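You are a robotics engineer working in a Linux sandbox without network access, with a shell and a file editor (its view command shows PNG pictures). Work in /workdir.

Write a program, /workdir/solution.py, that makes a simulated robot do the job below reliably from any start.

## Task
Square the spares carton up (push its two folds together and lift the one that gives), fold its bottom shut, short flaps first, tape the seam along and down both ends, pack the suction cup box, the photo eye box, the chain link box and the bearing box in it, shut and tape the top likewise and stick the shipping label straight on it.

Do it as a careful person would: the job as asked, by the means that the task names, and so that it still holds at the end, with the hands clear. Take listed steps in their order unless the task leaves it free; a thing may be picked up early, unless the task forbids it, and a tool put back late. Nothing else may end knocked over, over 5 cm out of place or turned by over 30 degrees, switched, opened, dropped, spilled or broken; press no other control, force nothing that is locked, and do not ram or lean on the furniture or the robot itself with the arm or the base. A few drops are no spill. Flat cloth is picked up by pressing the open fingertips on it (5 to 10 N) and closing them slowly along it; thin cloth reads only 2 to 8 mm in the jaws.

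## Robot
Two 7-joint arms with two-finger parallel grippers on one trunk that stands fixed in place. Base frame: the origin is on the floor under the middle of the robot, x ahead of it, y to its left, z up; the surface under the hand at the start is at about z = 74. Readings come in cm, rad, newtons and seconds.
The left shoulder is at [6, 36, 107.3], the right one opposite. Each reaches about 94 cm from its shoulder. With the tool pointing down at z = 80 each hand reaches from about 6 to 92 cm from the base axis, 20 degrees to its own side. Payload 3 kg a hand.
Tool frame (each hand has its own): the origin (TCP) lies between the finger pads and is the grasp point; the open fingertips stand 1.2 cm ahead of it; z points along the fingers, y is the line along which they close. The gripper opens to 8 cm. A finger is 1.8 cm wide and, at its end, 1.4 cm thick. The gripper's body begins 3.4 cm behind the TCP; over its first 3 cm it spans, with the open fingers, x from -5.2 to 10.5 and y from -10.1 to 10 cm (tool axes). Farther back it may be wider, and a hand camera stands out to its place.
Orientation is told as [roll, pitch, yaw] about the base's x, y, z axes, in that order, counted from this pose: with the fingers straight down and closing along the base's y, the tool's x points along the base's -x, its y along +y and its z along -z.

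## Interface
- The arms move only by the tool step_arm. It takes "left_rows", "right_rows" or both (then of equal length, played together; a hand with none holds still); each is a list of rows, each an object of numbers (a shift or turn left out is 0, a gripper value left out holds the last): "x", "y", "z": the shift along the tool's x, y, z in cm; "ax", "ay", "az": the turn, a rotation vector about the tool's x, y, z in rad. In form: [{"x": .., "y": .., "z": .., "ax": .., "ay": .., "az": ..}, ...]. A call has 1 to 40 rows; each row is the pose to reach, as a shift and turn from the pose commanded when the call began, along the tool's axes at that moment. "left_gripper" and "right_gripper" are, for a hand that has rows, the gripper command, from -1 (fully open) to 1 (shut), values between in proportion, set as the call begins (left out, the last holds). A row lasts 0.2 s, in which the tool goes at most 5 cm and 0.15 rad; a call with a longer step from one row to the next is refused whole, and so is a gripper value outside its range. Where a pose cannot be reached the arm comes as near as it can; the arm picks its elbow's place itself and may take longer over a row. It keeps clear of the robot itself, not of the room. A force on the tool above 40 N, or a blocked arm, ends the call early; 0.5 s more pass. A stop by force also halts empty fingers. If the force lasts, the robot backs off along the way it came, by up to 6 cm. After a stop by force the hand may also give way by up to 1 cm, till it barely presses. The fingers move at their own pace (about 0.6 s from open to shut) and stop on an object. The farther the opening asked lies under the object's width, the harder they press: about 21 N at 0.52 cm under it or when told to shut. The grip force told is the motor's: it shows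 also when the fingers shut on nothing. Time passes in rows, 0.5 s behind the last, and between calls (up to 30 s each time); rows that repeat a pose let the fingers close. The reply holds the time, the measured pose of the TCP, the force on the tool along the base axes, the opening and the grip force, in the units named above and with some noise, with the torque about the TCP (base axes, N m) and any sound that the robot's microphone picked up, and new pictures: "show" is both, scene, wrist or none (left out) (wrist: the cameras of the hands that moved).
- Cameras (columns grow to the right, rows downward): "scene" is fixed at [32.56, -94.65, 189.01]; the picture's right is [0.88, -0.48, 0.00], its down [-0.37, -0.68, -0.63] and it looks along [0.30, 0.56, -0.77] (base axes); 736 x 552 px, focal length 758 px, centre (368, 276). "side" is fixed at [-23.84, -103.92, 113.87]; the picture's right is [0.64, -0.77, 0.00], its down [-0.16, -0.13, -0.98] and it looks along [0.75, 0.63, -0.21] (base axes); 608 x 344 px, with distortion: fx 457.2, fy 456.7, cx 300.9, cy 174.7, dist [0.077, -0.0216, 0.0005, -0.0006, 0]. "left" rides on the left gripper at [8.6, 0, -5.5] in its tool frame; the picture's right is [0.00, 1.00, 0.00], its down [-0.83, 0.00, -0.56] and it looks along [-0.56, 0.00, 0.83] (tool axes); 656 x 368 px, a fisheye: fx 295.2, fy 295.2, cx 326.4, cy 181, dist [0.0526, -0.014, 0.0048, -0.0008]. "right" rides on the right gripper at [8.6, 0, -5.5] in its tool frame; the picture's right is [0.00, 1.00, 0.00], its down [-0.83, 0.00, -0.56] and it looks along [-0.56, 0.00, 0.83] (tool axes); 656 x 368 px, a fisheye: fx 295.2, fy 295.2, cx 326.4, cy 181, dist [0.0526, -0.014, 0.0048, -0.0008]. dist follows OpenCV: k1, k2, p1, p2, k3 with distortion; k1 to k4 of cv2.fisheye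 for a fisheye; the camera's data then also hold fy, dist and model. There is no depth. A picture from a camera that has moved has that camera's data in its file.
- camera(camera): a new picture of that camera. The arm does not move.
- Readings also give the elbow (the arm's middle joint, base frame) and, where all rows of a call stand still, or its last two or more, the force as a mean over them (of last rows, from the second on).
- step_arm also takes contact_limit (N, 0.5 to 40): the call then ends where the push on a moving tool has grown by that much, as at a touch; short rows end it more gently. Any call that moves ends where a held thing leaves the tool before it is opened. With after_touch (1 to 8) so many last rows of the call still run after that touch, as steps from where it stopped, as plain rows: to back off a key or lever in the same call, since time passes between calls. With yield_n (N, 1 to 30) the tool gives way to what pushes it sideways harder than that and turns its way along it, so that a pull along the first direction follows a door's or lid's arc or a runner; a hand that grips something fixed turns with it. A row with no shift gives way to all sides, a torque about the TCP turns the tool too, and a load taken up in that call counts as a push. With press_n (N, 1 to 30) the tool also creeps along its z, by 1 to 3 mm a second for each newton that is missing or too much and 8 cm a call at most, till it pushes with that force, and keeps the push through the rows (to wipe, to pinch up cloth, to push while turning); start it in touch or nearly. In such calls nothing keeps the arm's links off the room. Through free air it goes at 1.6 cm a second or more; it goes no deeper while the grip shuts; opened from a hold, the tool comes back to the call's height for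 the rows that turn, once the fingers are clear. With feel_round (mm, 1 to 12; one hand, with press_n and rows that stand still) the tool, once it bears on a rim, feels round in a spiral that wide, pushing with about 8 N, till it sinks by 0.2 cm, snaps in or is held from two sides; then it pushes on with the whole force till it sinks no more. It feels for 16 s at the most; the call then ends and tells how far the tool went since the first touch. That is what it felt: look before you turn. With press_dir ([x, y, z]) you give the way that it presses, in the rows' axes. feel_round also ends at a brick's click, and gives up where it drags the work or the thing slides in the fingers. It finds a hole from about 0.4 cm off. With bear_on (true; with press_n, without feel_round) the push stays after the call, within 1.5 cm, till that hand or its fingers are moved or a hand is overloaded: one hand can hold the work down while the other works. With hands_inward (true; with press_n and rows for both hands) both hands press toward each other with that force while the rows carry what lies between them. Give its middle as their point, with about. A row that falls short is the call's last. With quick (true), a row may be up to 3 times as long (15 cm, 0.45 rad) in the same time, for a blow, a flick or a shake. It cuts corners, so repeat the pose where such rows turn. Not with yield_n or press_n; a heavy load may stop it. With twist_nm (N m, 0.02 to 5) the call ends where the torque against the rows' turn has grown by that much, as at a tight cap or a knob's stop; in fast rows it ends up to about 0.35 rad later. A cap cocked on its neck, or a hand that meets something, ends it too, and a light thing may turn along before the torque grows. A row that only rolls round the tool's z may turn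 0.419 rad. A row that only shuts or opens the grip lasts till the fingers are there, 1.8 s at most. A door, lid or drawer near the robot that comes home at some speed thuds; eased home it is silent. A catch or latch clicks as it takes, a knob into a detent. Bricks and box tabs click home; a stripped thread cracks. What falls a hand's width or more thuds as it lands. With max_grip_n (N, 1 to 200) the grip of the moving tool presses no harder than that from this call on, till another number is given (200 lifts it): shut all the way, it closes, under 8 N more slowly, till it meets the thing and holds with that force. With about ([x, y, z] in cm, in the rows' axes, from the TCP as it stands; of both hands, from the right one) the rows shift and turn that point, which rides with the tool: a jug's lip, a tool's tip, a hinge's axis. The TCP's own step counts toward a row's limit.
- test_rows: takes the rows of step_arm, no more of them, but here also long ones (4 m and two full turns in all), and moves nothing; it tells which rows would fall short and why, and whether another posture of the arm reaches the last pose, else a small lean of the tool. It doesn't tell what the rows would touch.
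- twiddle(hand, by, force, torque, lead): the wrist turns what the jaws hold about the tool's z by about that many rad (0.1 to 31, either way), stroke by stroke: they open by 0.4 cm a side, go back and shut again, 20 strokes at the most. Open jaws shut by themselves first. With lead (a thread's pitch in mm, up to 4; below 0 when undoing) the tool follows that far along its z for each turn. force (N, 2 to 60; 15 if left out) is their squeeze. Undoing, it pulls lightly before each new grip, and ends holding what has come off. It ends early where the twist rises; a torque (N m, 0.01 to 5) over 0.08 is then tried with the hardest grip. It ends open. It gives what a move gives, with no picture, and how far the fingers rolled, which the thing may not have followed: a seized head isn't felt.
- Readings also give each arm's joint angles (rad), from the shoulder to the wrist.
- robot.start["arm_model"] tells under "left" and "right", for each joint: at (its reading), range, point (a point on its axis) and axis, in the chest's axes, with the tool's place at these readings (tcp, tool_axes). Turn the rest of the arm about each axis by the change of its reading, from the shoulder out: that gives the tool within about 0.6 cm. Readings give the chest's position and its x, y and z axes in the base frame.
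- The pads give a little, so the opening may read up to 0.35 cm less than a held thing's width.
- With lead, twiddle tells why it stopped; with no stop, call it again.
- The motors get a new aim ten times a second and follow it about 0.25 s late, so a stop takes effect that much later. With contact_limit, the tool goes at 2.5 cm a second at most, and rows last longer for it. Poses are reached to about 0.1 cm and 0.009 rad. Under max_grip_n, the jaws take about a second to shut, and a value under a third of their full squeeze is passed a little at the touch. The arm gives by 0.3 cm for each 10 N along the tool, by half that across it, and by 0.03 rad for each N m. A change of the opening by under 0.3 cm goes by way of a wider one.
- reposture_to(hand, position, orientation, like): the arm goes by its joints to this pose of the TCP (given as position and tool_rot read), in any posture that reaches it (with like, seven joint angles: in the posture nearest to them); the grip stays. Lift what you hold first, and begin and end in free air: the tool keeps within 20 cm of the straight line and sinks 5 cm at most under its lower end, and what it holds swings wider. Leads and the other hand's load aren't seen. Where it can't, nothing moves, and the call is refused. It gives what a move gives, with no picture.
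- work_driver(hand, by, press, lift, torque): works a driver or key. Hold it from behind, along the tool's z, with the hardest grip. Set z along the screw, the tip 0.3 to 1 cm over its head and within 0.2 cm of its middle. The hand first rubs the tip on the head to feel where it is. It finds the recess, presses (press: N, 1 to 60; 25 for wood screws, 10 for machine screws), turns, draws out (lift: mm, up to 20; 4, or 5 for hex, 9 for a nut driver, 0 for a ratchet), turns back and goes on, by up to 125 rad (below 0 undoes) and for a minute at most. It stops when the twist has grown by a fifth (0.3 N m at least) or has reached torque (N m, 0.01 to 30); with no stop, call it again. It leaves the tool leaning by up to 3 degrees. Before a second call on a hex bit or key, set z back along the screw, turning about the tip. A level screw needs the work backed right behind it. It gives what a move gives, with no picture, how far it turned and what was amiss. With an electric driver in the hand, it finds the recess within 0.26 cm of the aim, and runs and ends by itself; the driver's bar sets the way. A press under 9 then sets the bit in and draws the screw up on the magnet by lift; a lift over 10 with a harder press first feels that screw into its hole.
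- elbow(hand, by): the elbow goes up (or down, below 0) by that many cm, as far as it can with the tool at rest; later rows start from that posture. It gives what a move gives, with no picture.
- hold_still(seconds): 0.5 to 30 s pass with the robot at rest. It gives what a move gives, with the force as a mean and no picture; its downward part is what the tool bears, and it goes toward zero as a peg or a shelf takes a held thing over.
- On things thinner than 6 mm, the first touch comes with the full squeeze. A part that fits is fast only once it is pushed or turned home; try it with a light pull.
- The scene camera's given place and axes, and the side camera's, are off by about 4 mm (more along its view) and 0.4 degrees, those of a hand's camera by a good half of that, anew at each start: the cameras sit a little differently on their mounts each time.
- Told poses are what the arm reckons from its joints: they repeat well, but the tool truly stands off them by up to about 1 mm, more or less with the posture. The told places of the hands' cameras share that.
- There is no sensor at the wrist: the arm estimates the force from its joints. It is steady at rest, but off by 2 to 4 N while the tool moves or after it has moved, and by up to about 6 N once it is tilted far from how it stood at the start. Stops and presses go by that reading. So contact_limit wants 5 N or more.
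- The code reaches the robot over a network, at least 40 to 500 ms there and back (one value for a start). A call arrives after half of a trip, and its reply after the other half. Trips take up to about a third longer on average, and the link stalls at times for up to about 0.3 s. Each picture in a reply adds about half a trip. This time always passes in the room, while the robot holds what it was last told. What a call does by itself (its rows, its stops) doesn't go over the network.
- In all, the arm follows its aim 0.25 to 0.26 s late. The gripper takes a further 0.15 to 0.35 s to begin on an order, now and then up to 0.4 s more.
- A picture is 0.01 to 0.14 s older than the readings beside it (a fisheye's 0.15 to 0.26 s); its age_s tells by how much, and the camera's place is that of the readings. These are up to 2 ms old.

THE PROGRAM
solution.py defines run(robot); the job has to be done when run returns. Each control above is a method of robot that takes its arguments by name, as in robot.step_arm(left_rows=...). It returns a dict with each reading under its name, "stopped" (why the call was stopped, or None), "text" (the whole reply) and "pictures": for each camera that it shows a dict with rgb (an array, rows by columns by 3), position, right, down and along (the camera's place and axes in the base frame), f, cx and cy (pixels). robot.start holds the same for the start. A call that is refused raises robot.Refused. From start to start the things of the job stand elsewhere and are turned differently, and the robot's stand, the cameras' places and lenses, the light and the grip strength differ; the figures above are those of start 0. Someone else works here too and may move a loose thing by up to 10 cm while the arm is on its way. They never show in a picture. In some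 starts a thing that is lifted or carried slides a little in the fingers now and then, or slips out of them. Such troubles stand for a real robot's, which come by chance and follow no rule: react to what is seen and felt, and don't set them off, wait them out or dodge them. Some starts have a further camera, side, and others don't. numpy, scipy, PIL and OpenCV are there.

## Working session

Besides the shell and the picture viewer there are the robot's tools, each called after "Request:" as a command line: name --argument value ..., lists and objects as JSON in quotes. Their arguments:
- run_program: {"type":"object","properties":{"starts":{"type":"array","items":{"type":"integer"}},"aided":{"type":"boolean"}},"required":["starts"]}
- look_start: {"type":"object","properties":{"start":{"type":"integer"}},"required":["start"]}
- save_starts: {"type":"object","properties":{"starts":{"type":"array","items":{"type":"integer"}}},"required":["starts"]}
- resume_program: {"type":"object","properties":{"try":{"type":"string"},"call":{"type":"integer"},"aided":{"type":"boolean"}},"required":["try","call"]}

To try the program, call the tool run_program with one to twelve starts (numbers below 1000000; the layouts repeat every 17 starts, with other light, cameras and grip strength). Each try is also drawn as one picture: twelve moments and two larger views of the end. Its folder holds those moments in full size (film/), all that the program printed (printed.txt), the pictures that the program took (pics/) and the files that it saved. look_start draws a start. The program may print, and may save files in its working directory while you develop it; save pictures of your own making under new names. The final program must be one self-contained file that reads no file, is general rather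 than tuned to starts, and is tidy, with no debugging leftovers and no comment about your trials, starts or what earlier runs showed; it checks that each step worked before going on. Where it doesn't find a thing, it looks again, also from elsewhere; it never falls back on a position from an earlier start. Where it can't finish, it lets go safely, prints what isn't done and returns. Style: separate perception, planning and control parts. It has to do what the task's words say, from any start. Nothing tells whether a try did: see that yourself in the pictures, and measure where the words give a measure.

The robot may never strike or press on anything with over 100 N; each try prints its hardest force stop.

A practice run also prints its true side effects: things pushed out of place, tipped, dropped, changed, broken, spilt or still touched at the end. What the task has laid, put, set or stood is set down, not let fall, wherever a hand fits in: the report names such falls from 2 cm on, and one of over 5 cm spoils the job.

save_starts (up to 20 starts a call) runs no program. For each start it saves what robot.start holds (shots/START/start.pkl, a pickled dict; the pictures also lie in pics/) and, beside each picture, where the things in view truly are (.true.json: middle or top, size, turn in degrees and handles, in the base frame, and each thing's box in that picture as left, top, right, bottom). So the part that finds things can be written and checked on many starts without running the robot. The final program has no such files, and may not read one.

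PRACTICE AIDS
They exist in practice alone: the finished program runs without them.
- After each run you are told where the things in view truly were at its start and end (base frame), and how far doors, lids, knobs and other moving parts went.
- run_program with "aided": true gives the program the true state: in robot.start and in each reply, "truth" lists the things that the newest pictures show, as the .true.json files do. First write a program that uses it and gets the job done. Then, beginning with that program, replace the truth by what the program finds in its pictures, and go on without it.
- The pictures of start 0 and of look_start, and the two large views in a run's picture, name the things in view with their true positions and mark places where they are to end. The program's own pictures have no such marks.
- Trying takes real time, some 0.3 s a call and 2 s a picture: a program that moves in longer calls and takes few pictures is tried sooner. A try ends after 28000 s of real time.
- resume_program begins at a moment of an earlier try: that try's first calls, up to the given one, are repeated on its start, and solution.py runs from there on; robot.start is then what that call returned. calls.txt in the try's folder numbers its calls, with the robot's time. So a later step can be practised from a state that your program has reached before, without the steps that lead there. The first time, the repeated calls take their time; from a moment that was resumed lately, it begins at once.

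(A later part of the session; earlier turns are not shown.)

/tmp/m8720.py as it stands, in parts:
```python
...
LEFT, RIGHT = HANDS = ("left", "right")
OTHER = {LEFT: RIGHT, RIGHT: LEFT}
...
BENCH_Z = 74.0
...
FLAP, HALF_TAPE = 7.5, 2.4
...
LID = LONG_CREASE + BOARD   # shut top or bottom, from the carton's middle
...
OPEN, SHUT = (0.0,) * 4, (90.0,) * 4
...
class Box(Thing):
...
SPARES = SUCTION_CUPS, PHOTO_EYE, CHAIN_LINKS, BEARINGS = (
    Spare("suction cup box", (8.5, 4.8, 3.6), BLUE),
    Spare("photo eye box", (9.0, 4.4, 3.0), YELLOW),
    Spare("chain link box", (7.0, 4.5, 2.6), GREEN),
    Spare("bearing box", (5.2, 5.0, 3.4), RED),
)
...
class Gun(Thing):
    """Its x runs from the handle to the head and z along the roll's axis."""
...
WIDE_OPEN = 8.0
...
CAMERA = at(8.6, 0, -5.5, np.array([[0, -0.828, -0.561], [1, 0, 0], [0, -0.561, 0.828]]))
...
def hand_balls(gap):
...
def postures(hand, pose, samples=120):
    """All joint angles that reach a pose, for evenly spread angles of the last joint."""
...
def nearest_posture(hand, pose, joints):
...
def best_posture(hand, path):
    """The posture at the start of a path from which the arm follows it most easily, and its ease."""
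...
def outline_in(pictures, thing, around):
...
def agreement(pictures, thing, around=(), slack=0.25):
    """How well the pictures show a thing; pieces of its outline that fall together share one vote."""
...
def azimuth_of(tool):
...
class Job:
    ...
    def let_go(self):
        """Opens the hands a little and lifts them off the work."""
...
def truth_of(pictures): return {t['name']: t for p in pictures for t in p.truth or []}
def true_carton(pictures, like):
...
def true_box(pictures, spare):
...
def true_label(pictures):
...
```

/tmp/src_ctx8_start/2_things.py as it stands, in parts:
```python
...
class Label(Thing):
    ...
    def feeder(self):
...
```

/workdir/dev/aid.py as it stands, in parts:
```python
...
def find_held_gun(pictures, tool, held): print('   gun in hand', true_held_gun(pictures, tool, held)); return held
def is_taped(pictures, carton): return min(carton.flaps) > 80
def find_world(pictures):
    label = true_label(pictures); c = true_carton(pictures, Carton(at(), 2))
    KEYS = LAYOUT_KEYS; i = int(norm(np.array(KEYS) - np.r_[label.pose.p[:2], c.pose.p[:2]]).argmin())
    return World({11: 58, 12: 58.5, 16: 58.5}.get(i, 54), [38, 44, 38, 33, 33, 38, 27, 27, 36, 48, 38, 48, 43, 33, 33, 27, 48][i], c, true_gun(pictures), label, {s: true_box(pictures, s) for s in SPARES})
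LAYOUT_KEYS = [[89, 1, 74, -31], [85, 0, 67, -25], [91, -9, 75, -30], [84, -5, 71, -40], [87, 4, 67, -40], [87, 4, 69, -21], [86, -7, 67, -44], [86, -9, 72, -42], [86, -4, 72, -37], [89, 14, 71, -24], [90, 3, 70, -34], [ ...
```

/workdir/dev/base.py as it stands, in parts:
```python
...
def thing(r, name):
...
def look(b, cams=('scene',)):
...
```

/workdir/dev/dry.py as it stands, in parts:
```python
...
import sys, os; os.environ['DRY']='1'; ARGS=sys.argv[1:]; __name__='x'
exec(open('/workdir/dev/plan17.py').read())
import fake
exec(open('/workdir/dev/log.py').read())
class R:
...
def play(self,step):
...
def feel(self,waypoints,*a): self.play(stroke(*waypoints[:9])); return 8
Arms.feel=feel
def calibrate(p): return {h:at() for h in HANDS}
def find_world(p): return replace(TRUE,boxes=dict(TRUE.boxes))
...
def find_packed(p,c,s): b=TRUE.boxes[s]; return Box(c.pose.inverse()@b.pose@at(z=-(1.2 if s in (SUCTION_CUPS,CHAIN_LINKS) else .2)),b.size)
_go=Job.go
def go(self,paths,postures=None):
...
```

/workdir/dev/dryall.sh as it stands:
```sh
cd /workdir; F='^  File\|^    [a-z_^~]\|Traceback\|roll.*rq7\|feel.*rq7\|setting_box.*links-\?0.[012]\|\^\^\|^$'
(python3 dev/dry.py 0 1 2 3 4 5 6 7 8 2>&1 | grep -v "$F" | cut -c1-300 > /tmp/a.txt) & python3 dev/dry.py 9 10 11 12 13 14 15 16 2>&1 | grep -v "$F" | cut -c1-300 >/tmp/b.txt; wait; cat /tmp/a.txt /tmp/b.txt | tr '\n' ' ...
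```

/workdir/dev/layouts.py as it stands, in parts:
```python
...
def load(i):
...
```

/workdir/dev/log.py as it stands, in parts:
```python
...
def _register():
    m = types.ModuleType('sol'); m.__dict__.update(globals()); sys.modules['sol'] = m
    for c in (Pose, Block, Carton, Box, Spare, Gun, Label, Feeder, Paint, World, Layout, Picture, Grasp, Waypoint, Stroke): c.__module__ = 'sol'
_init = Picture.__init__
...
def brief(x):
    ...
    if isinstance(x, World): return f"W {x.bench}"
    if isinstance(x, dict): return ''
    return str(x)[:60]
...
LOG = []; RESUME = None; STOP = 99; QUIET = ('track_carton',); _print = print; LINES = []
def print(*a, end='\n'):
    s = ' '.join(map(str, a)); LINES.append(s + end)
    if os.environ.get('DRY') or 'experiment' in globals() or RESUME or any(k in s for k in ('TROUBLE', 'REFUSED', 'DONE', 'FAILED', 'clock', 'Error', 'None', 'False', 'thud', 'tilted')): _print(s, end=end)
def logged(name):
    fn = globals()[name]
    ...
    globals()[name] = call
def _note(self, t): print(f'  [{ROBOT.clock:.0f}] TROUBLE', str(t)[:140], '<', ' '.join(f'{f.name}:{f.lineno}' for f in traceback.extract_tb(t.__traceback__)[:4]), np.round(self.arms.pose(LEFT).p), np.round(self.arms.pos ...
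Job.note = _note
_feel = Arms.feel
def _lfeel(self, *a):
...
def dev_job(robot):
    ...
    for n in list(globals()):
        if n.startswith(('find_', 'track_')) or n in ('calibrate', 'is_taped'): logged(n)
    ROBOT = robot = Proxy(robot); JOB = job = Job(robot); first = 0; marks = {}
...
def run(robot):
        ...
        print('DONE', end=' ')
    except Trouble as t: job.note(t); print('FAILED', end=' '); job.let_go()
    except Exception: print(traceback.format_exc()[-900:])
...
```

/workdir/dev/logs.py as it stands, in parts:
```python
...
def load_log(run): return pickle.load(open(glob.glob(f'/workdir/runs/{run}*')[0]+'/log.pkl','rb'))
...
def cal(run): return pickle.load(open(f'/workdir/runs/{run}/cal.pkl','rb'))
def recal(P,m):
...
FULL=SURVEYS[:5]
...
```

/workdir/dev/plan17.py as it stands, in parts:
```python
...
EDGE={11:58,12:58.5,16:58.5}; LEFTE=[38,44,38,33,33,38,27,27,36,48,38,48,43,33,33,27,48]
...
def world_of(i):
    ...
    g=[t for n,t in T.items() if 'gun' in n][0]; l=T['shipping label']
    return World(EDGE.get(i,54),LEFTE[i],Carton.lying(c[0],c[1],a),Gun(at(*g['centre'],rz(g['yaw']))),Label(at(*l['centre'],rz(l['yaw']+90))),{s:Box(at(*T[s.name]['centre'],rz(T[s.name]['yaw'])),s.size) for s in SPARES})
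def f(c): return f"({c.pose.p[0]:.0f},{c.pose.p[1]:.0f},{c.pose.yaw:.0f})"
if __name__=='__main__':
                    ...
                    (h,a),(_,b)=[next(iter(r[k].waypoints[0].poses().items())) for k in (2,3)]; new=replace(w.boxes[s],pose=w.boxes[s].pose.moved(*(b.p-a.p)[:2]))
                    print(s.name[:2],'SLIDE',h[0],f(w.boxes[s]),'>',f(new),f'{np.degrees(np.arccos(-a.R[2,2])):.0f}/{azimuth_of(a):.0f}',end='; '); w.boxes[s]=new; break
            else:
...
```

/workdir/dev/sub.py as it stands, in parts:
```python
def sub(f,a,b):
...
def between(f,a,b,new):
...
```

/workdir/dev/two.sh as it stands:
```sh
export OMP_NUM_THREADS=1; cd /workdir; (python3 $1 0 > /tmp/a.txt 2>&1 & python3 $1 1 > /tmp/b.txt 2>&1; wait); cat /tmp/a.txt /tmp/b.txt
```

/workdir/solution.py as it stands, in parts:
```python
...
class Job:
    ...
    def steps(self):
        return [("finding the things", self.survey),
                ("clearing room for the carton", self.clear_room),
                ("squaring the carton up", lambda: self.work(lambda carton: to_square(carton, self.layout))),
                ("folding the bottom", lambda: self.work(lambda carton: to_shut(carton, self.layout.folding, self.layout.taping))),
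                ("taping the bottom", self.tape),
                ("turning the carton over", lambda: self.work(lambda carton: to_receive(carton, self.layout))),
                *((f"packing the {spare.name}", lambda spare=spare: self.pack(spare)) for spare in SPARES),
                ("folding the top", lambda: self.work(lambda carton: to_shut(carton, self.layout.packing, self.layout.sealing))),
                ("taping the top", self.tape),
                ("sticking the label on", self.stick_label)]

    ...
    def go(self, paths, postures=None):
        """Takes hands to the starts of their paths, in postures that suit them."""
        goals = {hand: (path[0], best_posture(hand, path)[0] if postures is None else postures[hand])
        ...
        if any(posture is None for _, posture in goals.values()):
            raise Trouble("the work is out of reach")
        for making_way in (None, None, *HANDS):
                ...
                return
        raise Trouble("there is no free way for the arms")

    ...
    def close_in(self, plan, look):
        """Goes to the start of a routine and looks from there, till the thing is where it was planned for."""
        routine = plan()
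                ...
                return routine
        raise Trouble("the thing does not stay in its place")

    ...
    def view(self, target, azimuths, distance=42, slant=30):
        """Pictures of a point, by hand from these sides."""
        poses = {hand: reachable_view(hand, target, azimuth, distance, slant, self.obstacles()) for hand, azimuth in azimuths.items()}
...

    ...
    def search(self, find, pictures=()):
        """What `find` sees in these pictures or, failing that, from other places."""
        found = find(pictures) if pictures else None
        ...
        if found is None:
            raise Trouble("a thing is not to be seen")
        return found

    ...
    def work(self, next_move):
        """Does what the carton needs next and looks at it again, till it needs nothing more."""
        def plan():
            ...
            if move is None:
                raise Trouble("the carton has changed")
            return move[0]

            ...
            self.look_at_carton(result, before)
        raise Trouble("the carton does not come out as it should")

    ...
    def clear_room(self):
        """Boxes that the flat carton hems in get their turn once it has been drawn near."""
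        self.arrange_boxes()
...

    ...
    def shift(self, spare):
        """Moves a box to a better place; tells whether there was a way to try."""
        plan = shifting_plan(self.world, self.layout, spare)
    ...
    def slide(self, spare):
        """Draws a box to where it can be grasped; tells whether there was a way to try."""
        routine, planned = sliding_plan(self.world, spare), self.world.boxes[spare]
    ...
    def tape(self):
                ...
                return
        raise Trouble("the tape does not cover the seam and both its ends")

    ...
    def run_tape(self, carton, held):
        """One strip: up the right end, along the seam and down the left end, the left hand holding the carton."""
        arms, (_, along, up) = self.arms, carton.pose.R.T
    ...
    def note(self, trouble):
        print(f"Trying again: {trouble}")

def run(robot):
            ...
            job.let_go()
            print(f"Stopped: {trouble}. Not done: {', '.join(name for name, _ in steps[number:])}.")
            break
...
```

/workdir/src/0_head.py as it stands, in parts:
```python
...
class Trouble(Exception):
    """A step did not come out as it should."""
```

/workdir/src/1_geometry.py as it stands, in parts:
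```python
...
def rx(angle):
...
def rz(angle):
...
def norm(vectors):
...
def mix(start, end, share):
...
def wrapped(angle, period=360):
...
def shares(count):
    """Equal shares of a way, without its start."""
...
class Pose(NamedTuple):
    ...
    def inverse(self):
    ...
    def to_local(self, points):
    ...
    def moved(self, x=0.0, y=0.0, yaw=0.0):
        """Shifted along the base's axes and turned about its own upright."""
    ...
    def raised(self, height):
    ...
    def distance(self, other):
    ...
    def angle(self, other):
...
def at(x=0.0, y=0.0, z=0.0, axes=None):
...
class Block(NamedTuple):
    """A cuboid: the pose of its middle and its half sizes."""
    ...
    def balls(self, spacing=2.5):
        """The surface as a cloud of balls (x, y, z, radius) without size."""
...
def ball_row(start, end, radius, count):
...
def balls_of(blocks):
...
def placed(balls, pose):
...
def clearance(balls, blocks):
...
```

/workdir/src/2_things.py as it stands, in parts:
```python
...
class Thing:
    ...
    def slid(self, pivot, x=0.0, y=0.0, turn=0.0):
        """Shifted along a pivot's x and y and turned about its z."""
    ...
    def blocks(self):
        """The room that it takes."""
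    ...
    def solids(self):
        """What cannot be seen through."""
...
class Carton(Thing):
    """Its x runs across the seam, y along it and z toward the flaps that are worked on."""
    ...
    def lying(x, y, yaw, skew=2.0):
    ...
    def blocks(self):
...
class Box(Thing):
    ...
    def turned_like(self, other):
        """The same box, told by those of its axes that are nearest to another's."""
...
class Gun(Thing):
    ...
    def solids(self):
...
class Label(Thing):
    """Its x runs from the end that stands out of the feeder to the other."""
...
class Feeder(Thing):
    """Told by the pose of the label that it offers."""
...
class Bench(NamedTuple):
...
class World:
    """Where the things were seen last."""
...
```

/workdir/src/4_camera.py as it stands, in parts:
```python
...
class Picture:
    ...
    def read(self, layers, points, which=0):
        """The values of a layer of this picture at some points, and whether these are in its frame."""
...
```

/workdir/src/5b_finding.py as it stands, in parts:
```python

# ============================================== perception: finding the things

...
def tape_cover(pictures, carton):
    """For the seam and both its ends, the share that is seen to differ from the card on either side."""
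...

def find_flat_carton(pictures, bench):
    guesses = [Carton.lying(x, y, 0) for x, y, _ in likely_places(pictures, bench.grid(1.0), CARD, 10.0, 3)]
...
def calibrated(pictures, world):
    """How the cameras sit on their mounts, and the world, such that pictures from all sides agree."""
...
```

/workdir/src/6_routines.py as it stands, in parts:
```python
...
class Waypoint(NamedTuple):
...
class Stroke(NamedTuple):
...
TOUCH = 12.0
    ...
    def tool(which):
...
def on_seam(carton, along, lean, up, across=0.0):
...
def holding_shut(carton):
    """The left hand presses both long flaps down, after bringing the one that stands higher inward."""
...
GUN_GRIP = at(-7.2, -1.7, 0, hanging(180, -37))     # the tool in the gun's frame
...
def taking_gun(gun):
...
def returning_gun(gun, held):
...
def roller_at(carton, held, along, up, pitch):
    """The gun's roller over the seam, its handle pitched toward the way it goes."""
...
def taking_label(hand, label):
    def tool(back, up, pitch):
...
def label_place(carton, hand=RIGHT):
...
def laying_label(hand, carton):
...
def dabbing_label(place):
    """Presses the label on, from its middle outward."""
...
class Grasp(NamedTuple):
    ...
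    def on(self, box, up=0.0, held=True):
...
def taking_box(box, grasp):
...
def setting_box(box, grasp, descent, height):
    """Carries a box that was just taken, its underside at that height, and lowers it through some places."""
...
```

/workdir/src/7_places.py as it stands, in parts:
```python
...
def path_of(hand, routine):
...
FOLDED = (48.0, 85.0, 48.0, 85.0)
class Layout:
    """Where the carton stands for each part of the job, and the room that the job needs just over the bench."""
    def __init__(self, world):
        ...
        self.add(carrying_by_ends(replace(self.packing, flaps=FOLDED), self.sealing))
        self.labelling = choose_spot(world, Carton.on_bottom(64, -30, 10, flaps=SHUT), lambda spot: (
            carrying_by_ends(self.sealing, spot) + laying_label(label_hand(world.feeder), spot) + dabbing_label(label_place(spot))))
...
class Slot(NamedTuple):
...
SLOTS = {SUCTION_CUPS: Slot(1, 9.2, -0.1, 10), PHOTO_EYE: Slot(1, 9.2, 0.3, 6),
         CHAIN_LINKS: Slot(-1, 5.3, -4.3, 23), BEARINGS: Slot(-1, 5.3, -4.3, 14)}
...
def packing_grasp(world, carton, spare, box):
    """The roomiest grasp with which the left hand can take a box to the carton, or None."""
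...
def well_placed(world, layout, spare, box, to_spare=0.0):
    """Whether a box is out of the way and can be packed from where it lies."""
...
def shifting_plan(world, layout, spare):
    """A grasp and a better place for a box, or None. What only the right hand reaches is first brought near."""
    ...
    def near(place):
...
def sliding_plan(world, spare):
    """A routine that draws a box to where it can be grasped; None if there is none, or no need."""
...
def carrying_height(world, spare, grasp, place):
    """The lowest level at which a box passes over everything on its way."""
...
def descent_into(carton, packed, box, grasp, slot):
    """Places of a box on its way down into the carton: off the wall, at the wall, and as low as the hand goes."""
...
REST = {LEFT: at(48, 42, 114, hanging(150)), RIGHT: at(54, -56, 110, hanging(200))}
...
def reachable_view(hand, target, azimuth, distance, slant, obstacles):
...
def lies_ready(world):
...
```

```bash
cd /workdir && cat > src/9_job.py <<'E'


# ===================================================================== the job

TRIES = 4
SURVEY = {LEFT: [((72, 12), 180), ((70, 8), 235), ((70, 8), 100)],          # places on the bench, and from which side
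          RIGHT: [((78, -56), 180), ((72, -30), 180), ((72, -30), 270), ((72, -30), 110)]}
TAPING_POSTURE = np.array([-1.1, 1.5, 1.5, 1.35, -0.5, 0.9, -3.4])          # elbow out: one sweep does the whole seam
BEFORE_TAPING = np.array([-18.0, 4, -45])                                   # station of the roller


class Job:
    def __init__(self, robot):
        self.arms = Arms(robot)
        self.world = self.layout = None
        self.gun_grip = GUN_GRIP
        self.gun_place = None       # where the gun was taken from, till it is back

    def steps(self):
        def bottom(carton):
            return to_shut(carton, self.layout.folding, self.layout.taping)

        def top(carton):
            return to_shut(carton, self.layout.packing, self.layout.sealing)

        return [("finding the things", self.survey),
                ("clearing room for the carton", self.clear_room),
                ("squaring the carton up", lambda: self.work(lambda carton: to_square(carton, self.layout))),
                ("folding the bottom", partial(self.work, bottom)),
                ("taping the bottom", partial(self.tape, bottom)),
                ("turning the carton over", self.open_for_packing),
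                *((f"packing the {spare.name}", partial(self.pack, spare)) for spare in SPARES),
                ("folding the top", partial(self.work, top)),
                ("taping the top", partial(self.tape, top)),
                ("sticking the label on", self.stick_label),
                ("putting the tape gun back", self.tidy_gun)]

    # ------------------------------------------------------------------ moving

    def obstacles(self):
        return self.world.obstacles() if self.world else [Block(at(100, 0, BENCH_Z), (50, 100, 12))]

    def go(self, paths, postures=None):
        """Takes hands to the starts of their paths, in postures that suit them."""
        goals = {hand: (path[0], best_posture(hand, path)[0] if postures is None else postures[hand])
                 for hand, path in paths.items()}
        if any(posture is None for _, posture in goals.values()):
            raise Trouble("the work is out of reach")
        for making_way in (None, None, *(hand for hand in HANDS if OTHER[hand] in goals and self.arms.loads[hand] is None)):
            if making_way is not None:
                self.arms.travel(making_way, REST[making_way], best_posture(making_way, [REST[making_way]])[0], self.obstacles())
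            waiting = [hand for hand in goals if self.arms.aims[hand] is not goals[hand][0]]
            if all([self.arms.travel(hand, *goals[hand], self.obstacles()) for hand in sorted(waiting, key=lambda hand: hand == making_way)]):
                return
        raise Trouble("there is no free way for the arms")

    def rest(self, *hands):
        self.go({hand: [REST[hand]] for hand in hands})

    def go_to_start(self, routine):
        hands = routine[0].waypoints[0].poses()
        idle = [hand for hand in HANDS if hand not in hands and self.arms.loads[hand] is None]
        if idle and in_the_way(self.arms.balls(idle[0]), routine):
            self.rest(*idle)
        self.go({hand: path_of(hand, routine) for hand in hands})
        self.arms.play(routine[0])

    def perform(self, routine):
        for step in routine:
            self.arms.play(step)

    def close_in(self, plan, look):
        """Goes to the start of a routine and looks from there, till the thing is where it was planned for."""
        routine = plan()
        for _ in range(TRIES):
            self.go_to_start(routine)
            look(self.arms.pictures(routine[0].waypoints[0].poses()))
            routine = plan()
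            if all(self.arms.aims[hand].distance(pose) < 2 and self.arms.aims[hand].angle(pose) < 10
                   for hand, pose in routine[0].waypoints[0].poses().items()):
                return routine
        raise Trouble("the thing does not stay in its place")

    @contextmanager
    def attempt(self):
        """After a trouble the hands come clear of the work, so that it can be looked at and tried again."""
        try:
            yield
        except Trouble as trouble:
            self.note(trouble)
            self.back_off()

    def note(self, trouble):
        print(f"Trying again: {trouble}")

    def back_off(self):
        """Sets down what was just picked up and lifts the hands; they keep what they have carried away."""
        arms = self.arms
        with suppress(Trouble):
            arms.retrace()
        for hand in (hand for hand in HANDS if arms.loads[hand] is None):
            with suppress(Trouble):
                arms.play(stroke(Waypoint(**{hand: arms.aims[hand]}), gap=min(WIDE_OPEN, arms.gap(hand) + 1.5), dwell=0.6))
        for hand in HANDS:
            with suppress(Trouble):
                arms.play(stroke(Waypoint(**{hand: (arms.aims[hand] @ at(z=-3)).raised(np.clip(104 - arms.aims[hand].p[2], 0, 22))})))

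    def give_up(self):
        """Lowers what the hands still carry till it touches, and lets go."""
        for hand, aim in self.arms.aims.items():
            if self.arms.loads[hand] is not None:
                with suppress(Trouble):
                    self.arms.play(stroke(Waypoint(**{hand: aim.raised(BENCH_Z + 3 - aim.p[2])}), limit=TOUCH / 2))
                self.arms.emptied(hand)
        self.back_off()

    # ----------------------------------------------------------------- looking

    def view(self, target, azimuths, distance=42, slant=30):
        """Pictures of a point, by hand from these sides."""
        poses = {hand: reachable_view(hand, target, azimuth, distance, slant, self.obstacles()) for hand, azimuth in azimuths.items()}
        poses = {hand: [pose] for hand, pose in poses.items() if pose is not None}
        self.go(poses)
        return self.arms.pictures(poses)

    def view_bench(self, count=None, turn=0, distance=48):
        pictures = []
        for hand, views in SURVEY.items():
            self.rest(OTHER[hand])
            for place, azimuth in views[:count]:
                pictures += self.view(np.r_[place, BENCH_Z], {hand: azimuth + turn}, distance, 20)
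        return pictures

    def search(self, find, pictures=()):
        """What `find` sees in these pictures or, failing that, from other places."""
        found = find(pictures) if pictures else None
        found = found or find(self.view_bench(count=2)) or find(self.view_bench(turn=30, distance=38))
        if found is None:
            raise Trouble("a thing is not to be seen")
        return found

    def survey(self):
        pictures = self.view_bench()
        self.arms.mountings, self.world = calibrated(pictures, self.search(find_world, pictures))
        self.layout = Layout(self.world)

    def look_at_carton(self, *guesses):
        guess = guesses[0]
        pictures = self.view(guess.pose.p, {LEFT: guess.pose.yaw + 115, RIGHT: guess.pose.yaw - 115}, slant=35)
        self.world.carton = self.search(lambda pictures: find_carton(pictures, self.world, guesses), pictures)
        return pictures

    def tracked_carton(self, pictures, *in_front):
        world = self.world
        around = world.solids(without=[world.carton]) + [block for thing in in_front for block in thing.solids()]
        return track_carton(pictures, world.carton, around)

    def confirm_carton(self, pictures):
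        if seen := self.tracked_carton(pictures):
            self.world.carton = seen
        else:
            self.look_at_carton(self.world.carton)

    def look_at_box(self, spare, pictures=()):
        self.world.boxes[spare] = self.search(lambda pictures: find_box(pictures, self.world, spare), pictures)

    def look_at_gun(self, pictures=()):
        self.world.gun = self.search(lambda pictures: find_gun(pictures, self.world), pictures)

    def look_at_feeder(self, pictures=()):
        self.world.feeder = self.search(lambda pictures: find_feeder(pictures, self.world), pictures)

    # ------------------------------------------------------------------ carton

    def work(self, next_move):
        """Does what the carton needs next and looks at it again, till it needs nothing more."""
        def plan():
            move = next_move(self.world.carton)
            if move is None:
                raise Trouble("the carton has changed")
            return move[0]

        for _ in range(2 * TRIES + 1):
            if next_move(self.world.carton) is None:
                return
            result = self.world.carton
            with self.attempt():
                routine = self.close_in(plan, self.confirm_carton)
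                result = next_move(self.world.carton)[1]
                self.perform(routine)
            before, self.world.carton = self.world.carton, result
            self.look_at_carton(result, before)
        raise Trouble("the carton does not come out as it should")

    def open_for_packing(self):
        self.work(lambda carton: to_receive(carton, self.layout))

    # ------------------------------------------------------------------- boxes

    def clear_room(self):
        """Boxes that the flat carton hems in get their turn once it has been drawn near."""
        self.arrange_boxes()
        self.work(lambda carton: to_draw_near(carton, self.layout))
        self.arrange_boxes()

    def arrange_boxes(self):
        boxes = self.world.boxes
        for _ in range(TRIES * len(SPARES)):
            misplaced = [spare for spare in boxes if not well_placed(self.world, self.layout, spare, boxes[spare])]
            misplaced.sort(key=lambda spare: -boxes[spare].pose.p[1])
            if not any(map(self.shift, misplaced)) and not any(map(self.slide, misplaced)):
                return

    def approach_box(self, spare, routine, within):
        """Goes to the start of a routine and gives the box as it is seen from there."""
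        planned = self.world.boxes[spare]
        self.go_to_start(routine)
        self.look_at_box(spare, self.arms.pictures(routine[0].waypoints[0].poses()))
        box = self.world.boxes[spare] = self.world.boxes[spare].turned_like(planned)
        if box.pose.distance(planned.pose) > within or box.pose.angle(planned.pose) > 10 or norm(np.subtract(box.size, planned.size)) > 0.4:
            raise Trouble(f"the {spare.name} has been moved")
        self.go_to_start(routine)
        return box

    def take(self, spare, grasp, onward):
        box = self.approach_box(spare, taking_box(self.world.boxes[spare], grasp) + onward, 1.2)
        self.perform(taking_box(box, grasp))
        return box

    def shift(self, spare):
        """Moves a box to a better place; tells whether there was a way to try."""
        plan = shifting_plan(self.world, self.layout, spare)
        if plan is None:
            return False
        grasp, place = plan
        height, descent = carrying_height(self.world, spare, grasp, place), [place.moved(up=1.5), place.moved(up=0.15)]
        with self.attempt():
            box = self.take(spare, grasp, setting_box(self.world.boxes[spare], grasp, descent, height))
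            self.set_down(setting_box(box, grasp, descent, height))
            self.arms.play(stroke(grasp.on(place, 12, held=False)))
        self.look_at_box(spare, self.arms.pictures([grasp.hand]))
        return True

    def set_down(self, routine):
        """A box that touches just short of its place is let go there."""
        lowered = next(number for number, step in enumerate(routine) if step.gap)
        (hand, goal), = routine[lowered].waypoints[0].poses().items()
        try:
            self.perform(routine[:lowered])
        except Trouble:
            if self.arms.pose(hand).distance(goal) > 1.2:
                raise
            routine[lowered] = routine[lowered]._replace(waypoints=[Waypoint(**{hand: self.arms.pose(hand)})])
        self.perform(routine[lowered:])

    def slide(self, spare):
        """Draws a box to where it can be grasped; tells whether there was a way to try."""
        routine = sliding_plan(self.world, spare)
        if routine is None:
            return False
        with self.attempt():
            self.approach_box(spare, routine, 0.8)
            self.perform(routine)
        self.look_at_box(spare, self.arms.pictures(routine[0].waypoints[0].poses()))
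        return True

    def pack(self, spare):
        world = self.world
        for _ in range(2 * TRIES):
            self.open_for_packing()
            grasp = packing_grasp(world, world.carton, spare, world.boxes[spare])
            if grasp is None:
                if self.shift(spare) or self.slide(spare):
                    continue
                break
            with self.attempt():
                self.put_in(spare, grasp)
            pictures = self.view(world.carton.pose.p, {LEFT: world.carton.pose.yaw + 180}, 36, 8)
            self.confirm_carton(pictures)
            if inside := find_packed(pictures, world.carton, spare):
                world.packed[spare] = inside
                del world.boxes[spare]
                return
            self.look_at_box(spare)
        raise Trouble(f"the {spare.name} does not get into the carton")

    def put_in(self, spare, grasp):
        world, arms = self.world, self.arms

        def setting(grasp):
            descent = descent_into(world.carton, world.packed.values(), world.boxes[spare], grasp, SLOTS[spare])
            return setting_box(world.boxes[spare], grasp, descent, BENCH_Z + 2 * LID + FLAP + 2)

        box = self.take(spare, grasp, setting(grasp))
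        arms.play(setting(grasp)[0])
        pictures = arms.pictures([LEFT])
        planned = replace(box, pose=arms.pose(LEFT) @ grasp.tool.inverse())
        seen = find_held(pictures, planned, arms.pose(LEFT))
        if seen is None or seen.pose.distance(planned.pose) > 1.5 or seen.pose.angle(planned.pose) > 15:
            raise Trouble(f"the {spare.name} sits badly in the fingers")
        world.carton = self.tracked_carton(pictures, seen) or world.carton
        self.set_down(setting(grasp._replace(tool=seen.pose.inverse() @ arms.pose(LEFT)))[1:])

    # -------------------------------------------------------------------- tape

    def tape(self, shutting):
        world = self.world
        for _ in range(2 * TRIES):
            self.work(shutting)
            self.take_gun()
            with self.attempt():
                self.use_gun()
            self.return_gun()
            pictures = self.look_at_carton(replace(world.carton, flaps=SHUT), replace(world.carton, flaps=FOLDED))
            if is_taped(pictures, world.carton):
                with suppress(Trouble):
                    self.tidy_gun()
                return
        raise Trouble("the tape does not cover the seam and both its ends")

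    def take_gun(self):
        world = self.world
        for _ in range(2 * TRIES):
            with self.attempt():
                routine = self.close_in(lambda: to_get_gun(world), self.look_at_gun)
                self.perform(routine[:-1])
                if lies_ready(world):
                    self.gun_place = self.gun_place or world.gun
                    self.perform(routine[-1:])
                    world.gun, self.gun_grip = None, GUN_GRIP
                    self.arms.loads[RIGHT] = balls_of(Gun(GUN_GRIP.inverse()).blocks())
                    return
                self.perform(routine[-1:])
            self.look_at_gun()
        raise Trouble("the tape gun does not stay in the hand")

    def return_gun(self):
        routine = returning_gun(self.gun_place, self.gun_grip)
        for _ in range(TRIES):
            if self.arms.loads[RIGHT] is None:
                self.look_at_gun(self.arms.pictures([RIGHT]))
                if is_at(self.world.gun, self.gun_place):
                    self.gun_place = None
                return
            with self.attempt():
                self.go_to_start(routine)
                self.perform(routine)
        raise Trouble("the tape gun cannot be put back")

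    def tidy_gun(self):
        for _ in range(TRIES):
            if self.gun_place is None:
                return
            self.take_gun()
            self.return_gun()
        raise Trouble("the tape gun does not lie in its place")

    def use_gun(self):
        world, arms = self.world, self.arms
        ready = roller_at(world.carton, GUN_GRIP, *BEFORE_TAPING)
        self.go({RIGHT: [ready.right]}, {RIGHT: nearest_posture(RIGHT, ready.right, TAPING_POSTURE)})
        pictures = self.view(ready.load.pose.p, {LEFT: 170}, 38, 60)
        self.go_to_start(holding_shut(world.carton))
        pictures += arms.pictures([LEFT])
        gun = find_held(pictures, Gun(arms.pose(RIGHT) @ GUN_GRIP.inverse()), arms.pose(RIGHT))
        if gun is not None:
            self.gun_grip = gun.pose.inverse() @ ready.right
        if gun is None or not is_at(gun, ready.load, 4.0):
            raise Trouble("the tape gun sits badly in the fingers")
        carton = self.tracked_carton(pictures, gun)
        if carton is None:
            raise Trouble("the carton has been moved")
        self.perform(holding_shut(carton))
        world.carton = replace(carton, flaps=SHUT)
        self.run_tape(world.carton, self.gun_grip)

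    def run_tape(self, carton, held):
        """One strip: up the right end, along the seam and down the left end, the left hand holding the carton."""
        arms, (_, along, up) = self.arms, carton.pose.R.T

        def roll(*stations, speed=3.0):
            nonlocal station
            waypoints = []
            for goal in np.array(stations):
                count = max(norm((goal - station)[:2]) / (speed * Arms.ROW_TIME), abs(goal - station)[2] / 4)
                waypoints += [roller_at(carton, held, *mix(station, goal, share)) for share in shares(count)]
                station = goal
            arms.play(stroke(*waypoints, speed=20, holds=Gun.GRIP_WIDTH))

        def press(deepest, count, direction, push):
            nonlocal station
            stations = np.linspace(station, deepest, count)
            station = stations[arms.feel([roller_at(carton, held, *each) for each in stations], direction, push)]
            return station

        station = BEFORE_TAPING
        roll((-13.6, -4.2, -58))
        wall = press((-10.6, -3.8, -58), 13, -along, 4.8)[0]
        roll((wall, 1.1, -58), (wall - 1.3, -0.7, -58), speed=1.5)
        roll((wall - 1.1, 1.6, -30), (-10.2, 2.1, 7))
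        top = press((-10.2, 0.3, 7), 13, up, 8)[1]
        roll((-4, top, 7), speed=2)
        arms.play(stroke(on_seam(carton, 5, 25, 10), speed=8))
        self.rest(LEFT)
        arms.lower_elbow(RIGHT, 20)
        roll((10.8, top, 7), (10.8, top + 0.7, 9), (12.9, top + 0.6, 70), (13.4, -0.6, 85))
        self.go({LEFT: [on_seam(carton, 0, 15, up).left for up in (12, 0)]})
        arms.play(stroke(on_seam(carton, 0, 15, -0.7), speed=7))
        wall = press((11.4, -0.6, 85), 14, along, 7)[0]
        roll((wall, -4.7, 85), (wall + 0.6, -4.7, 85), speed=1.5)
        arms.play(stroke(on_seam(carton, 0, 15, 12)))
        self.rest(LEFT)
        roll((17, -4.5, 60), (17, 15, 20), speed=4)

    # ------------------------------------------------------------------- label

    def stick_label(self):
        world = self.world
        for _ in range(TRIES):
            self.work(lambda carton: to_stand(carton, self.layout.labelling))
            hand = label_hand(world.feeder)
            with self.attempt():
                self.take_label(hand)
            for _ in range(TRIES):
                if self.arms.loads[hand] is not None:
                    with self.attempt():
                        self.lay_label(hand)
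            if label := self.label_on_lid():
                break
        else:
            raise Trouble("the label does not get onto the carton")
        with self.attempt():
            self.go_to_start(dabbing_label(label.pose))
            self.perform(dabbing_label(label.pose))
        label = self.label_on_lid()
        if label is None or not is_at(label, Label(label_place(world.carton))):
            raise Trouble("the label does not lie straight on the carton")

    def take_label(self, hand):
        from_above = self.view(self.world.feeder.pose.p, {hand: 180}, 32, 25)
        self.look_at_feeder(from_above)
        self.perform(self.close_in(lambda: taking_label(hand, self.world.feeder), lambda pictures: self.look_at_feeder(from_above + pictures)))
        self.arms.loads[hand] = ball_row((0, 0, 3), (0, 0, 7), 5.0, 2)

    def lay_label(self, hand):
        world = self.world
        self.go_to_start(laying_label(hand, world.carton))
        pictures = self.view(label_place(world.carton).raised(6).p, {OTHER[hand]: label_place(world.carton, hand).heading}, 32, 30)
        world.carton = self.tracked_carton(pictures) or world.carton
        self.perform(laying_label(hand, world.carton))

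    def label_on_lid(self):
        place = label_place(self.world.carton)
        pictures = self.view(place.p, {RIGHT: place.heading + 180}, 30, 10)
        self.confirm_carton(pictures)
        return find_label(pictures, label_place(self.world.carton))


def run(robot):
    job = Job(robot)
    steps = job.steps()
    for number, (_, step) in enumerate(steps):
        try:
            step()
        except (Trouble, robot.Refused) as trouble:
            job.give_up()
            print(f"Stopped: {trouble}. Not done: {', '.join(name for name, _ in steps[number:])}.")
            break
    with suppress(Trouble):
        job.rest(*HANDS)
E
cat > /tmp/e.py <<'E'
exec(open('/workdir/dev/sub.py').read())
sub('src/5b_finding.py','''def find_flat_carton(''','''def is_taped(pictures, carton):
    return carton.flaps == SHUT and np.greater(tape_cover(pictures, carton), (0.7, 0.87, 0.7)).all()


def find_flat_carton(''')
# dev
f='dev/plan17.py'
between(f,'    return World(EDGE','def f(c)','''    return World(Bench(54,LEFTE[i]),Carton.lying(c[0],c[1],a),Gun(at(*g['centre'],rz(g['yaw']))),Feeder(at(*l['centre'],rz(l['yaw']+90))),{s:Box(at(*T[s.name]['centre'],rz(T[s.name]['yaw'])),s.size,s.paint) for s in SPARES})
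''')
sub(f,'azimuth_of(a)','a.heading')
f='dev/dry.py'
between(f,'def calibrate(p)','_go=Job.go','''def calibrated(p,w): return {h:at() for h in HANDS},w
def find_world(p): return replace(TRUE,boxes=dict(TRUE.boxes))
def find_carton(p,w,g): return g[0]
def track_carton(p,c,a): return c
def find_box(p,w,s): b=TRUE.boxes[s]; return replace(b,pose=at(*b.pose.p[:2],74+b.size[2]/2,b.pose.R))
def find_gun(p,w): return TRUE.gun
def find_feeder(p,w):
    h=label_hand(w.feeder); c=clearance(np.vstack([placed(hand_balls(2),x) for x in path_of(h,taking_label(h,w.feeder))]),w.carton.blocks())
    if c<5: print('label clearance',round(c,1),h,brief(w.carton))
    return TRUE.feeder
def find_label(p,place): return Label(place)
def find_held(p,t,tool): return t
def is_taped(p,c): return True
def find_packed(p,c,s): b=TRUE.boxes[s]; return replace(b,pose=c.pose.inverse()@b.pose@at(z=-(1.2 if s in (SUCTION_CUPS,CHAIN_LINKS) else .2)))
''')
f='dev/log.py'
between(f,'def logged(name):','def _note(','''def light(x):
    if isinstance(x, Picture):
        if '_light' not in x.__dict__: o = copy(x); o.__dict__.pop('edges', 0); x._light = o
        return x._light
    if isinstance(x, World): return replace(x, boxes=dict(x.boxes), packed=dict(x.packed))
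    return type(x)(map(light, x)) if type(x) in (list, tuple) else x
def against_truth(name, a, out):
    """error of a finding; '' where no truth is given"""
    P = a[0]
    if not hasattr(out, 'pose') or not truth_of(P): return ''
    if name == 'find_packed': out = replace(out, pose=a[1].pose @ out.pose)
    if isinstance(out, Carton):
        t = true_carton(P, out)
        if t is None: return ''
        f = 0 if name == 'track_carton' or out.flaps == SHUT else np.abs(np.subtract(t.flaps, out.flaps))[::1 + (min(out.flaps[::2]) > 25)].max()
        d, g = t.pose.distance(out.pose), t.pose.angle(out.pose); return f'e{d:.1f}/{g:.0f}/{f:.0f}' + (' OFF ' + brief(t)) * bool(d > .6 or g > 3 or f > 8 or abs(t.skew - out.skew) > 4)
    if isinstance(out, Gun):
        t = next((t for n, t in truth_of(P).items() if 'gun' in n and 'handles' in t), None)
        if t is None: return ''
        c, h = out.pose.to_local(t['centre']), out.pose.to_local(t['handles'][0]) - (-9.35, -1.75, 0); r = c + (c - h) * 1.5
        return f'e{norm(c):.1f} roller{r.round(1)}' + ' OFF' * bool(norm(r) > .8)
    if isinstance(out, Box): t = true_box(P, next(s for s in SPARES if s.paint == out.paint)); t = t and t.turned_like(out)
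    else: t = true_label(P)
    if t is None: return ''
    d, g = t.pose.distance(out.pose), abs(wrapped(t.pose.yaw - out.pose.yaw, 180)); return f'e{d:.1f}/{g:.0f}' + (' OFF ' + brief(t)) * bool(d > .6 or g > 5)
DEPTH = [0]
def logged(name):
    fn = globals()[name]
    def call(*a, **k):
        if DEPTH[0]: return fn(*a, **k)
        t = time.process_time(); DEPTH[0] += 1
        try: out = fn(*a, **k)
        finally: DEPTH[0] -= 1
        LOG.append((STEP, name, light(a), k, light(out)))
        try: e = against_truth(name, a, out)
        except Exception as x: e = repr(x)
        if name == 'find_held' and out: e += f' slid {(a[2].to_local(out.pose.p) - a[2].to_local(a[1].pose.p)).round(1)} {out.pose.angle(a[1].pose):.0f}' + ' SLID' * bool(out.pose.distance(a[1].pose) > 1)
        if name == 'find_label' and out: e += ' ON LID ' + brief(a[1].inverse() @ out.pose)
        if name == 'is_taped': e += str(np.round(tape_cover(a[0], replace(a[1], flaps=SHUT)), 2))
        print(f'  [{ROBOT.clock:.0f}]', name, *(s.name[:2] for s in a if isinstance(s, Spare)), brief(out), e, *([f'{time.process_time() - t:.0f}s'] if time.process_time() - t > 5 else []))
        return out
    globals()[name] = call
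''')
sub(f,"n in ('calibrate', 'is_taped')","n in ('calibrated', 'is_taped')")
sub(f,"'thud', 'tilted')","'thud', 'OFF', 'SLID', 'ON LID')")
sub(f,"'TROUBLE', 'REFUSED', ","'TROUBLE', ")
sub(f,"    if isinstance(x, dict): return ''","    if isinstance(x, (dict, tuple)): return ''")
sub(f,"Paint, World,","Paint, Bench, World,")
sub(f,"job.let_go()","job.give_up()")
sub(f,"str(t)[:140], '<', ' '.join(f'{f.name}:{f.lineno}' for f in traceback.extract_tb(t.__traceback__)[:4])","f's{STEP}', str(t).split(';')[0][:110], '<', ' '.join(f'{f.name}:{f.lineno}' for f in traceback.extract_tb(t.__traceback__)[1:4] if f.name not in ('perform', 'play', 'check')), LAST[0]")
sub(f,"_feel = Arms.feel",'''LAST = ['']; NAMED = {}; _stroke0 = stroke
def stroke(*a, **k):
    s = _stroke0(*a, **k); f = sys._getframe(1)
    while f.f_code.co_name in ('pinch', 'through', 'stroke'): f = f.f_back
    NAMED[id(s)] = f'{f.f_code.co_name}:{f.f_lineno}'; return s
_play0 = Arms.play
def _lplay(self, step): LAST[0] = NAMED.get(id(step)); _play0(self, step); LAST[0] = ''
Arms.play = _lplay
_feel = Arms.feel''')
sub(f,"('perform', 'play', 'check')","('perform', 'play', 'check', '_lplay')")
E
python3 /tmp/e.py; time OMP_NUM_THREADS=1 bash dev/dryall.sh
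```

```text
== start 0
    !! setting_box:1399 m0.64(lq7) err0.0 dq0.04 apart31.6 links-0.3
    !! setting_box:1400 m0.71(lq7) err0.0 dq0.00 apart38.4 links-0.3 ok 1154
== start 1 ok 1086
== start 2
label clearance 4.0 right C(64.0,-30.0,10) k90 f90,90,90,90
label clearance 4.0 right C(64.0,-30.0,10) k90 f90,90,90,90 ok 1139
== start 3
    !! setting_box:1399 m0.76(lq7) err0.0 dq0.04 apart31.1 links0.3
    !! setting_box:1400 m0.82(lq2) err0.0 dq0.00 apart37.9 links0.3
    !! folding_long_flaps:1224 m0.12(rq6) err0.0 dq0.17 apart5.5 links7.2
    !! folding_long_flaps:1225 m0.13(rq6) err0.0 dq0.07 apart13.9 links7.2
label clearance 3.0 left C(64.0,-30.0,10) k90 f90,90,90,90
label clearance 3.0 left C(64.0,-30.0,10) k90 f90,90,90,90 ok 1118
== start 4 ok 1122
== start 5 ok 1080
== start 6
label clearance 2.0 left C(64.0,-30.0,10) k90 f90,90,90,90
label clearance 2.0 left C(64.0,-30.0,10) k90 f90,90,90,90 ok 1219
== start 7
label clearance 1.3 left C(64.0,-30.0,10) k90 f90,90,90,90
label clearance 1.3 left C(64.0,-30.0,10) k90 f90,90,90,90 ok 1210
== start 8
label clearance 3.2 left C(64.0,-30.0,10) k90 f90,90,90,90
label clearance 3.2 left C(64.0,-30.0,10) k90 f90,90,90,90 ok 1145
== start 9 ok 1100
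== start 10 ok 1165
== start 11 ok 1162
== start 12
    ?? ease left -0.02 close_in C(64.0,-30.0,10) k90 f90,90,90,90 0.4 0.3 0.4 0.1 0.1 0.1 0.1 0.3
    !! taking_label:1335 m0.12(lq5) err0.0 dq0.14 apart54.0 links12.7
    !! pinch:996 m0.12(lq5) err0.0 dq0.01 apart54.2 links12.9
    !! taking_label:1337 m0.12(lq5) err0.0 dq0.03 apart52.6 links13.4
    !! taking_label:1338 m0.14(lq5) err0.0 dq0.03 apart49.2 links17.4 ok 1090
== start 13 ok 1108
== start 14
label clearance 1.6 left C(64.0,-30.0,10) k90 f90,90,90,90
label clearance 1.6 left C(64.0,-30.0,10) k90 f90,90,90,90 ok 1118
== start 15
label clearance 1.3 left C(64.0,-30.0,10) k90 f90,90,90,90
label clearance 1.3 left C(64.0,-30.0,10) k90 f90,90,90,90 ok 1186
== start 16 ok 1090
real	5m34.878s
user	10m45.886s
sys	0m0.294s
```

```bash
cd /workdir && sed -i 's/Carton.on_bottom(64, -30, 10, flaps=SHUT)/Carton.on_bottom(64, -35, 10, flaps=SHUT)/' src/7_places.py && cat > dev/p_held.py <<'E'
exec(open('/workdir/dev/logs.py').read())
for r in FULL[int(sys.argv[1])::2]:
    m,w=cal(r); L=load_log(r); print('==',r)
    for i,(s,n,a,k,o) in enumerate(L):
        if n=='find_held_gun':
            nxt=[x for x in L[i:] if x[1]=='track_carton'][0]; P=recal(a[0]+nxt[2][0],m)
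            g=Gun(a[1]@GUN_GRIP.inverse()); f=find_held(P,g,a[1]); print(s,'nominal',against_truth('',[P],g),'found',against_truth('',[P],f),[len(x.which) for x in outline_in(P,f,())],np.round(agreement(P,f),2))
            c=track_carton(P,nxt[2][1],f.solids()); print('   carton',c and against_truth('track_carton',[P],c))
        if n=='track_carton' and 6<=s<=9 and L[i+1][1]!='find_packed' and a[0][0].gap<6:
            P=recal(a[0],m); sp=SPARES[s-6]; t=true_box(P,sp); tool=P[0].told@CAMERA.inverse()
            f=find_held(P,t.slid(tool@at(axes=rx(90)),.5,.3,4),tool); c=track_carton(P,a[1],t.solids())
            print(s,'box',f and (against_truth('',[P],f),round(f.pose.angle(t.pose)),np.round(agreement(P,f),2)),'carton',c and against_truth('track_carton',[P],c))
E
bash dev/two.sh dev/p_held.py
cat > /tmp/t.py <<'E'
__name__='x'; exec(open('/workdir/dev/plan17.py').read())
for i in range(17):
    w=world_of(i); L=Layout(w); h=label_hand(w.feeder); w.carton=L.taping; w.boxes={}
    print(i,f(L.labelling),round(clearance(np.vstack([placed(hand_balls(2),x) for x in path_of(h,taking_label(h,w.feeder))]),L.labelling.blocks()),1),round(ease_at_gun(w,RIGHT,taking_gun(w.gun)),2),end=' | ')
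rng=np.random.default_rng(0); print()
for k in range(40):
    w.gun=Gun(at(rng.uniform(62,86),rng.uniform(-75,-42),76.9,rz(rng.uniform(-180,180))@rx(180*(k%2)))); t=time.time()
    try: r=to_get_gun(w); s=f'{len(r)} {best_posture(RIGHT,path_of(RIGHT,r))[1]:.2f}'
    except Trouble: s='NO'
    print(f'({w.gun.pose.p[0]:.0f},{w.gun.pose.p[1]:.0f},{w.gun.pose.heading:.0f}){"UD"[k%2]}',s,f'{time.time()-t:.0f}s',end=' | ')
E
OMP_NUM_THREADS=1 python3 /tmp/t.py
```

```text
== 048_start11
4 nominal e0.6 roller[-0.1 -0.  -1.3] OFF found e0.3 roller[ 0.  -0.  -0.2] [134, 68] [137.78   0.44   0.68]
   carton e0.1/0/0
6 box ('e0.8/0 OFF B(66.4,-5.0,95.5,57)', 6, array([15.04,  0.27,  0.73])) carton e0.1/0/0
7 box ('e0.3/0', 0, array([14.56,  0.29,  0.73])) carton e0.1/0/0
9 box ('e0.3/0', 0, array([22.56,  0.29,  0.81])) carton e0.2/0/0
11 nominal e0.4 roller[-0.1  0.  -1.1] OFF found e0.3 roller[-0.1  0.  -0.2] [134, 74] [139.95   0.45   0.65]
   carton e0.1/0/0
== 049_start14
4 nominal e0.2 roller[-0.  -0.1 -0.4] found e0.2 roller[ 0.2 -0.1  0. ] [133, 74] [125.36   0.44   0.6 ]
   carton e0.4/0/0
6 box ('e0.8/0 OFF B(63.4,-11.3,95.8,47)', 0, array([14.98,  0.29,  0.73])) carton e0.1/0/0
7 box None carton e0.2/0/0
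9 box None carton e0.1/0/0
11 nominal e0.6 roller[-0.3  0.1 -1.4] OFF found e0.3 roller[ 0.1  0.1 -0.1] [134, 89] [123.62   0.42   0.57]
   carton e0.1/1/0
== 049_start9
== 049_start7
4 nominal e0.3 roller[ 0.  -0.1 -1. ] OFF found e0.2 roller[ 0.1 -0.1 -0.2] [134, 73] [132.77   0.44   0.64]
   carton e0.0/0/0
6 box ('e0.7/0 OFF B(66.3,-5.2,95.8,-123)', 0, array([14.99,  0.29,  0.73])) carton e0.2/0/0
7 box None carton e0.2/0/0
9 box ('e0.3/0', 7, array([18.31,  0.21,  0.8 ])) carton e0.0/0/0
11 nominal e0.4 roller[ 0.2  0.1 -1. ] OFF found e0.2 roller[ 0.2  0.1 -0.1] [133, 74] [134.69   0.43   0.64]
   carton e0.0/0/0
== 049_start2
4 nominal e0.1 roller[-0.2  0.1 -0.3] found e0.2 roller[-0.1  0.1 -0.2] [133, 79] [130.89   0.45   0.63]
   carton e0.1/0/0
6 box ('e1.6/0 OFF B(66.3,-5.0,95.7,57)', 10, array([13.73,  0.25,  0.71])) carton e0.1/0/0
7 box None carton e0.1/0/0
9 box ('e1.3/0 OFF B(62.9,-10.3,95.7,57)', 8, array([21.29,  0.26,  0.67])) carton e0.2/0/0
11 nominal e0.1 roller[-0.2  0.  -0. ] found e0.2 roller[-0.   0.  -0.2] [134, 68] [139.12   0.46   0.65]
   carton e0.5/0/0
0 (64,-35,10) 22.1 0.68 | 1 (63,-35,10) 13.8 0.66 | 2 (64,-35,10) 8.7 0.68 | 3 (63,-35,10) 7.8 0.68 | 4 (63,-35,10) 15.7 0.68 | 5 (63,-35,10) 12.3 0.69 | 6 (63,-35,10) 6.9 0.67 | 7 (63,-35,10) 3.5 0.67 | 8 (63,-35,10) 7.9 0.67 | 9 (63,-35,10) 25.5 0.61 | 10 (63,-35,10) 21.4 0.67 | 11 (63,-35,10) 30.0 0.68 | 12 (63,-35,10) 27.4 0.67 | 13 (63,-35,10) 11.4 0.68 | 14 (63,-35,10) 6.3 0.68 | 15 (63,-35,10) 3.5 0.67 | 16 (63,-35,10) 27.4 0.68 | 
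(77,-66,-165)U NO 0s | (62,-48,149)D 9 0.46 1s | (77,-51,16)U 5 0.58 0s | (84,-48,-179)D NO 0s | (83,-74,83)U NO 0s | (66,-47,15)D 9 0.46 2s | (69,-61,-170)U 9 0.30 1s | (65,-53,53)D 9 0.46 2s | (77,-62,179)U NO 0s | (86,-52,54)D 9 0.46 1s | (79,-62,-131)U NO 0s | (79,-58,-68)D 9 0.45 2s | (74,-46,156)U NO 0s | (71,-56,-64)D 9 0.45 2s | (76,-64,-39)U 5 0.34 0s | (83,-68,44)D 9 0.44 1s | (64,-48,103)U 9 0.45 1s | (68,-46,-159)D 9 0.45 1s | (70,-70,-18)U 5 0.56 0s | (81,-67,-161)D NO 0s | (72,-68,-147)U 9 0.19 1s | (76,-65,62)D 9 0.46 1s | (67,-44,-49)U NO 0s | (65,-54,154)D 9 0.46 1s | (73,-43,-0)U 5 0.36 0s | (72,-55,178)D NO 0s | (85,-60,93)U NO 0s | (74,-58,103)D 9 0.46 1s | (72,-51,76)U 9 0.45 1s | (84,-71,82)D NO 0s | (84,-43,-175)U NO 0s | (83,-43,165)D NO 0s | (66,-43,140)U 9 0.45 1s | (82,-59,-96)D NO 1s | (81,-45,-84)U 9 0.46 1s | (75,-60,155)D NO 0s | (63,-51,41)U 5 0.55 0s | (63,-51,-174)D 9 0.45 1s | (80,-58,154)U NO 0s | (64,-47,-156)D 9 0.45 1s | 
```

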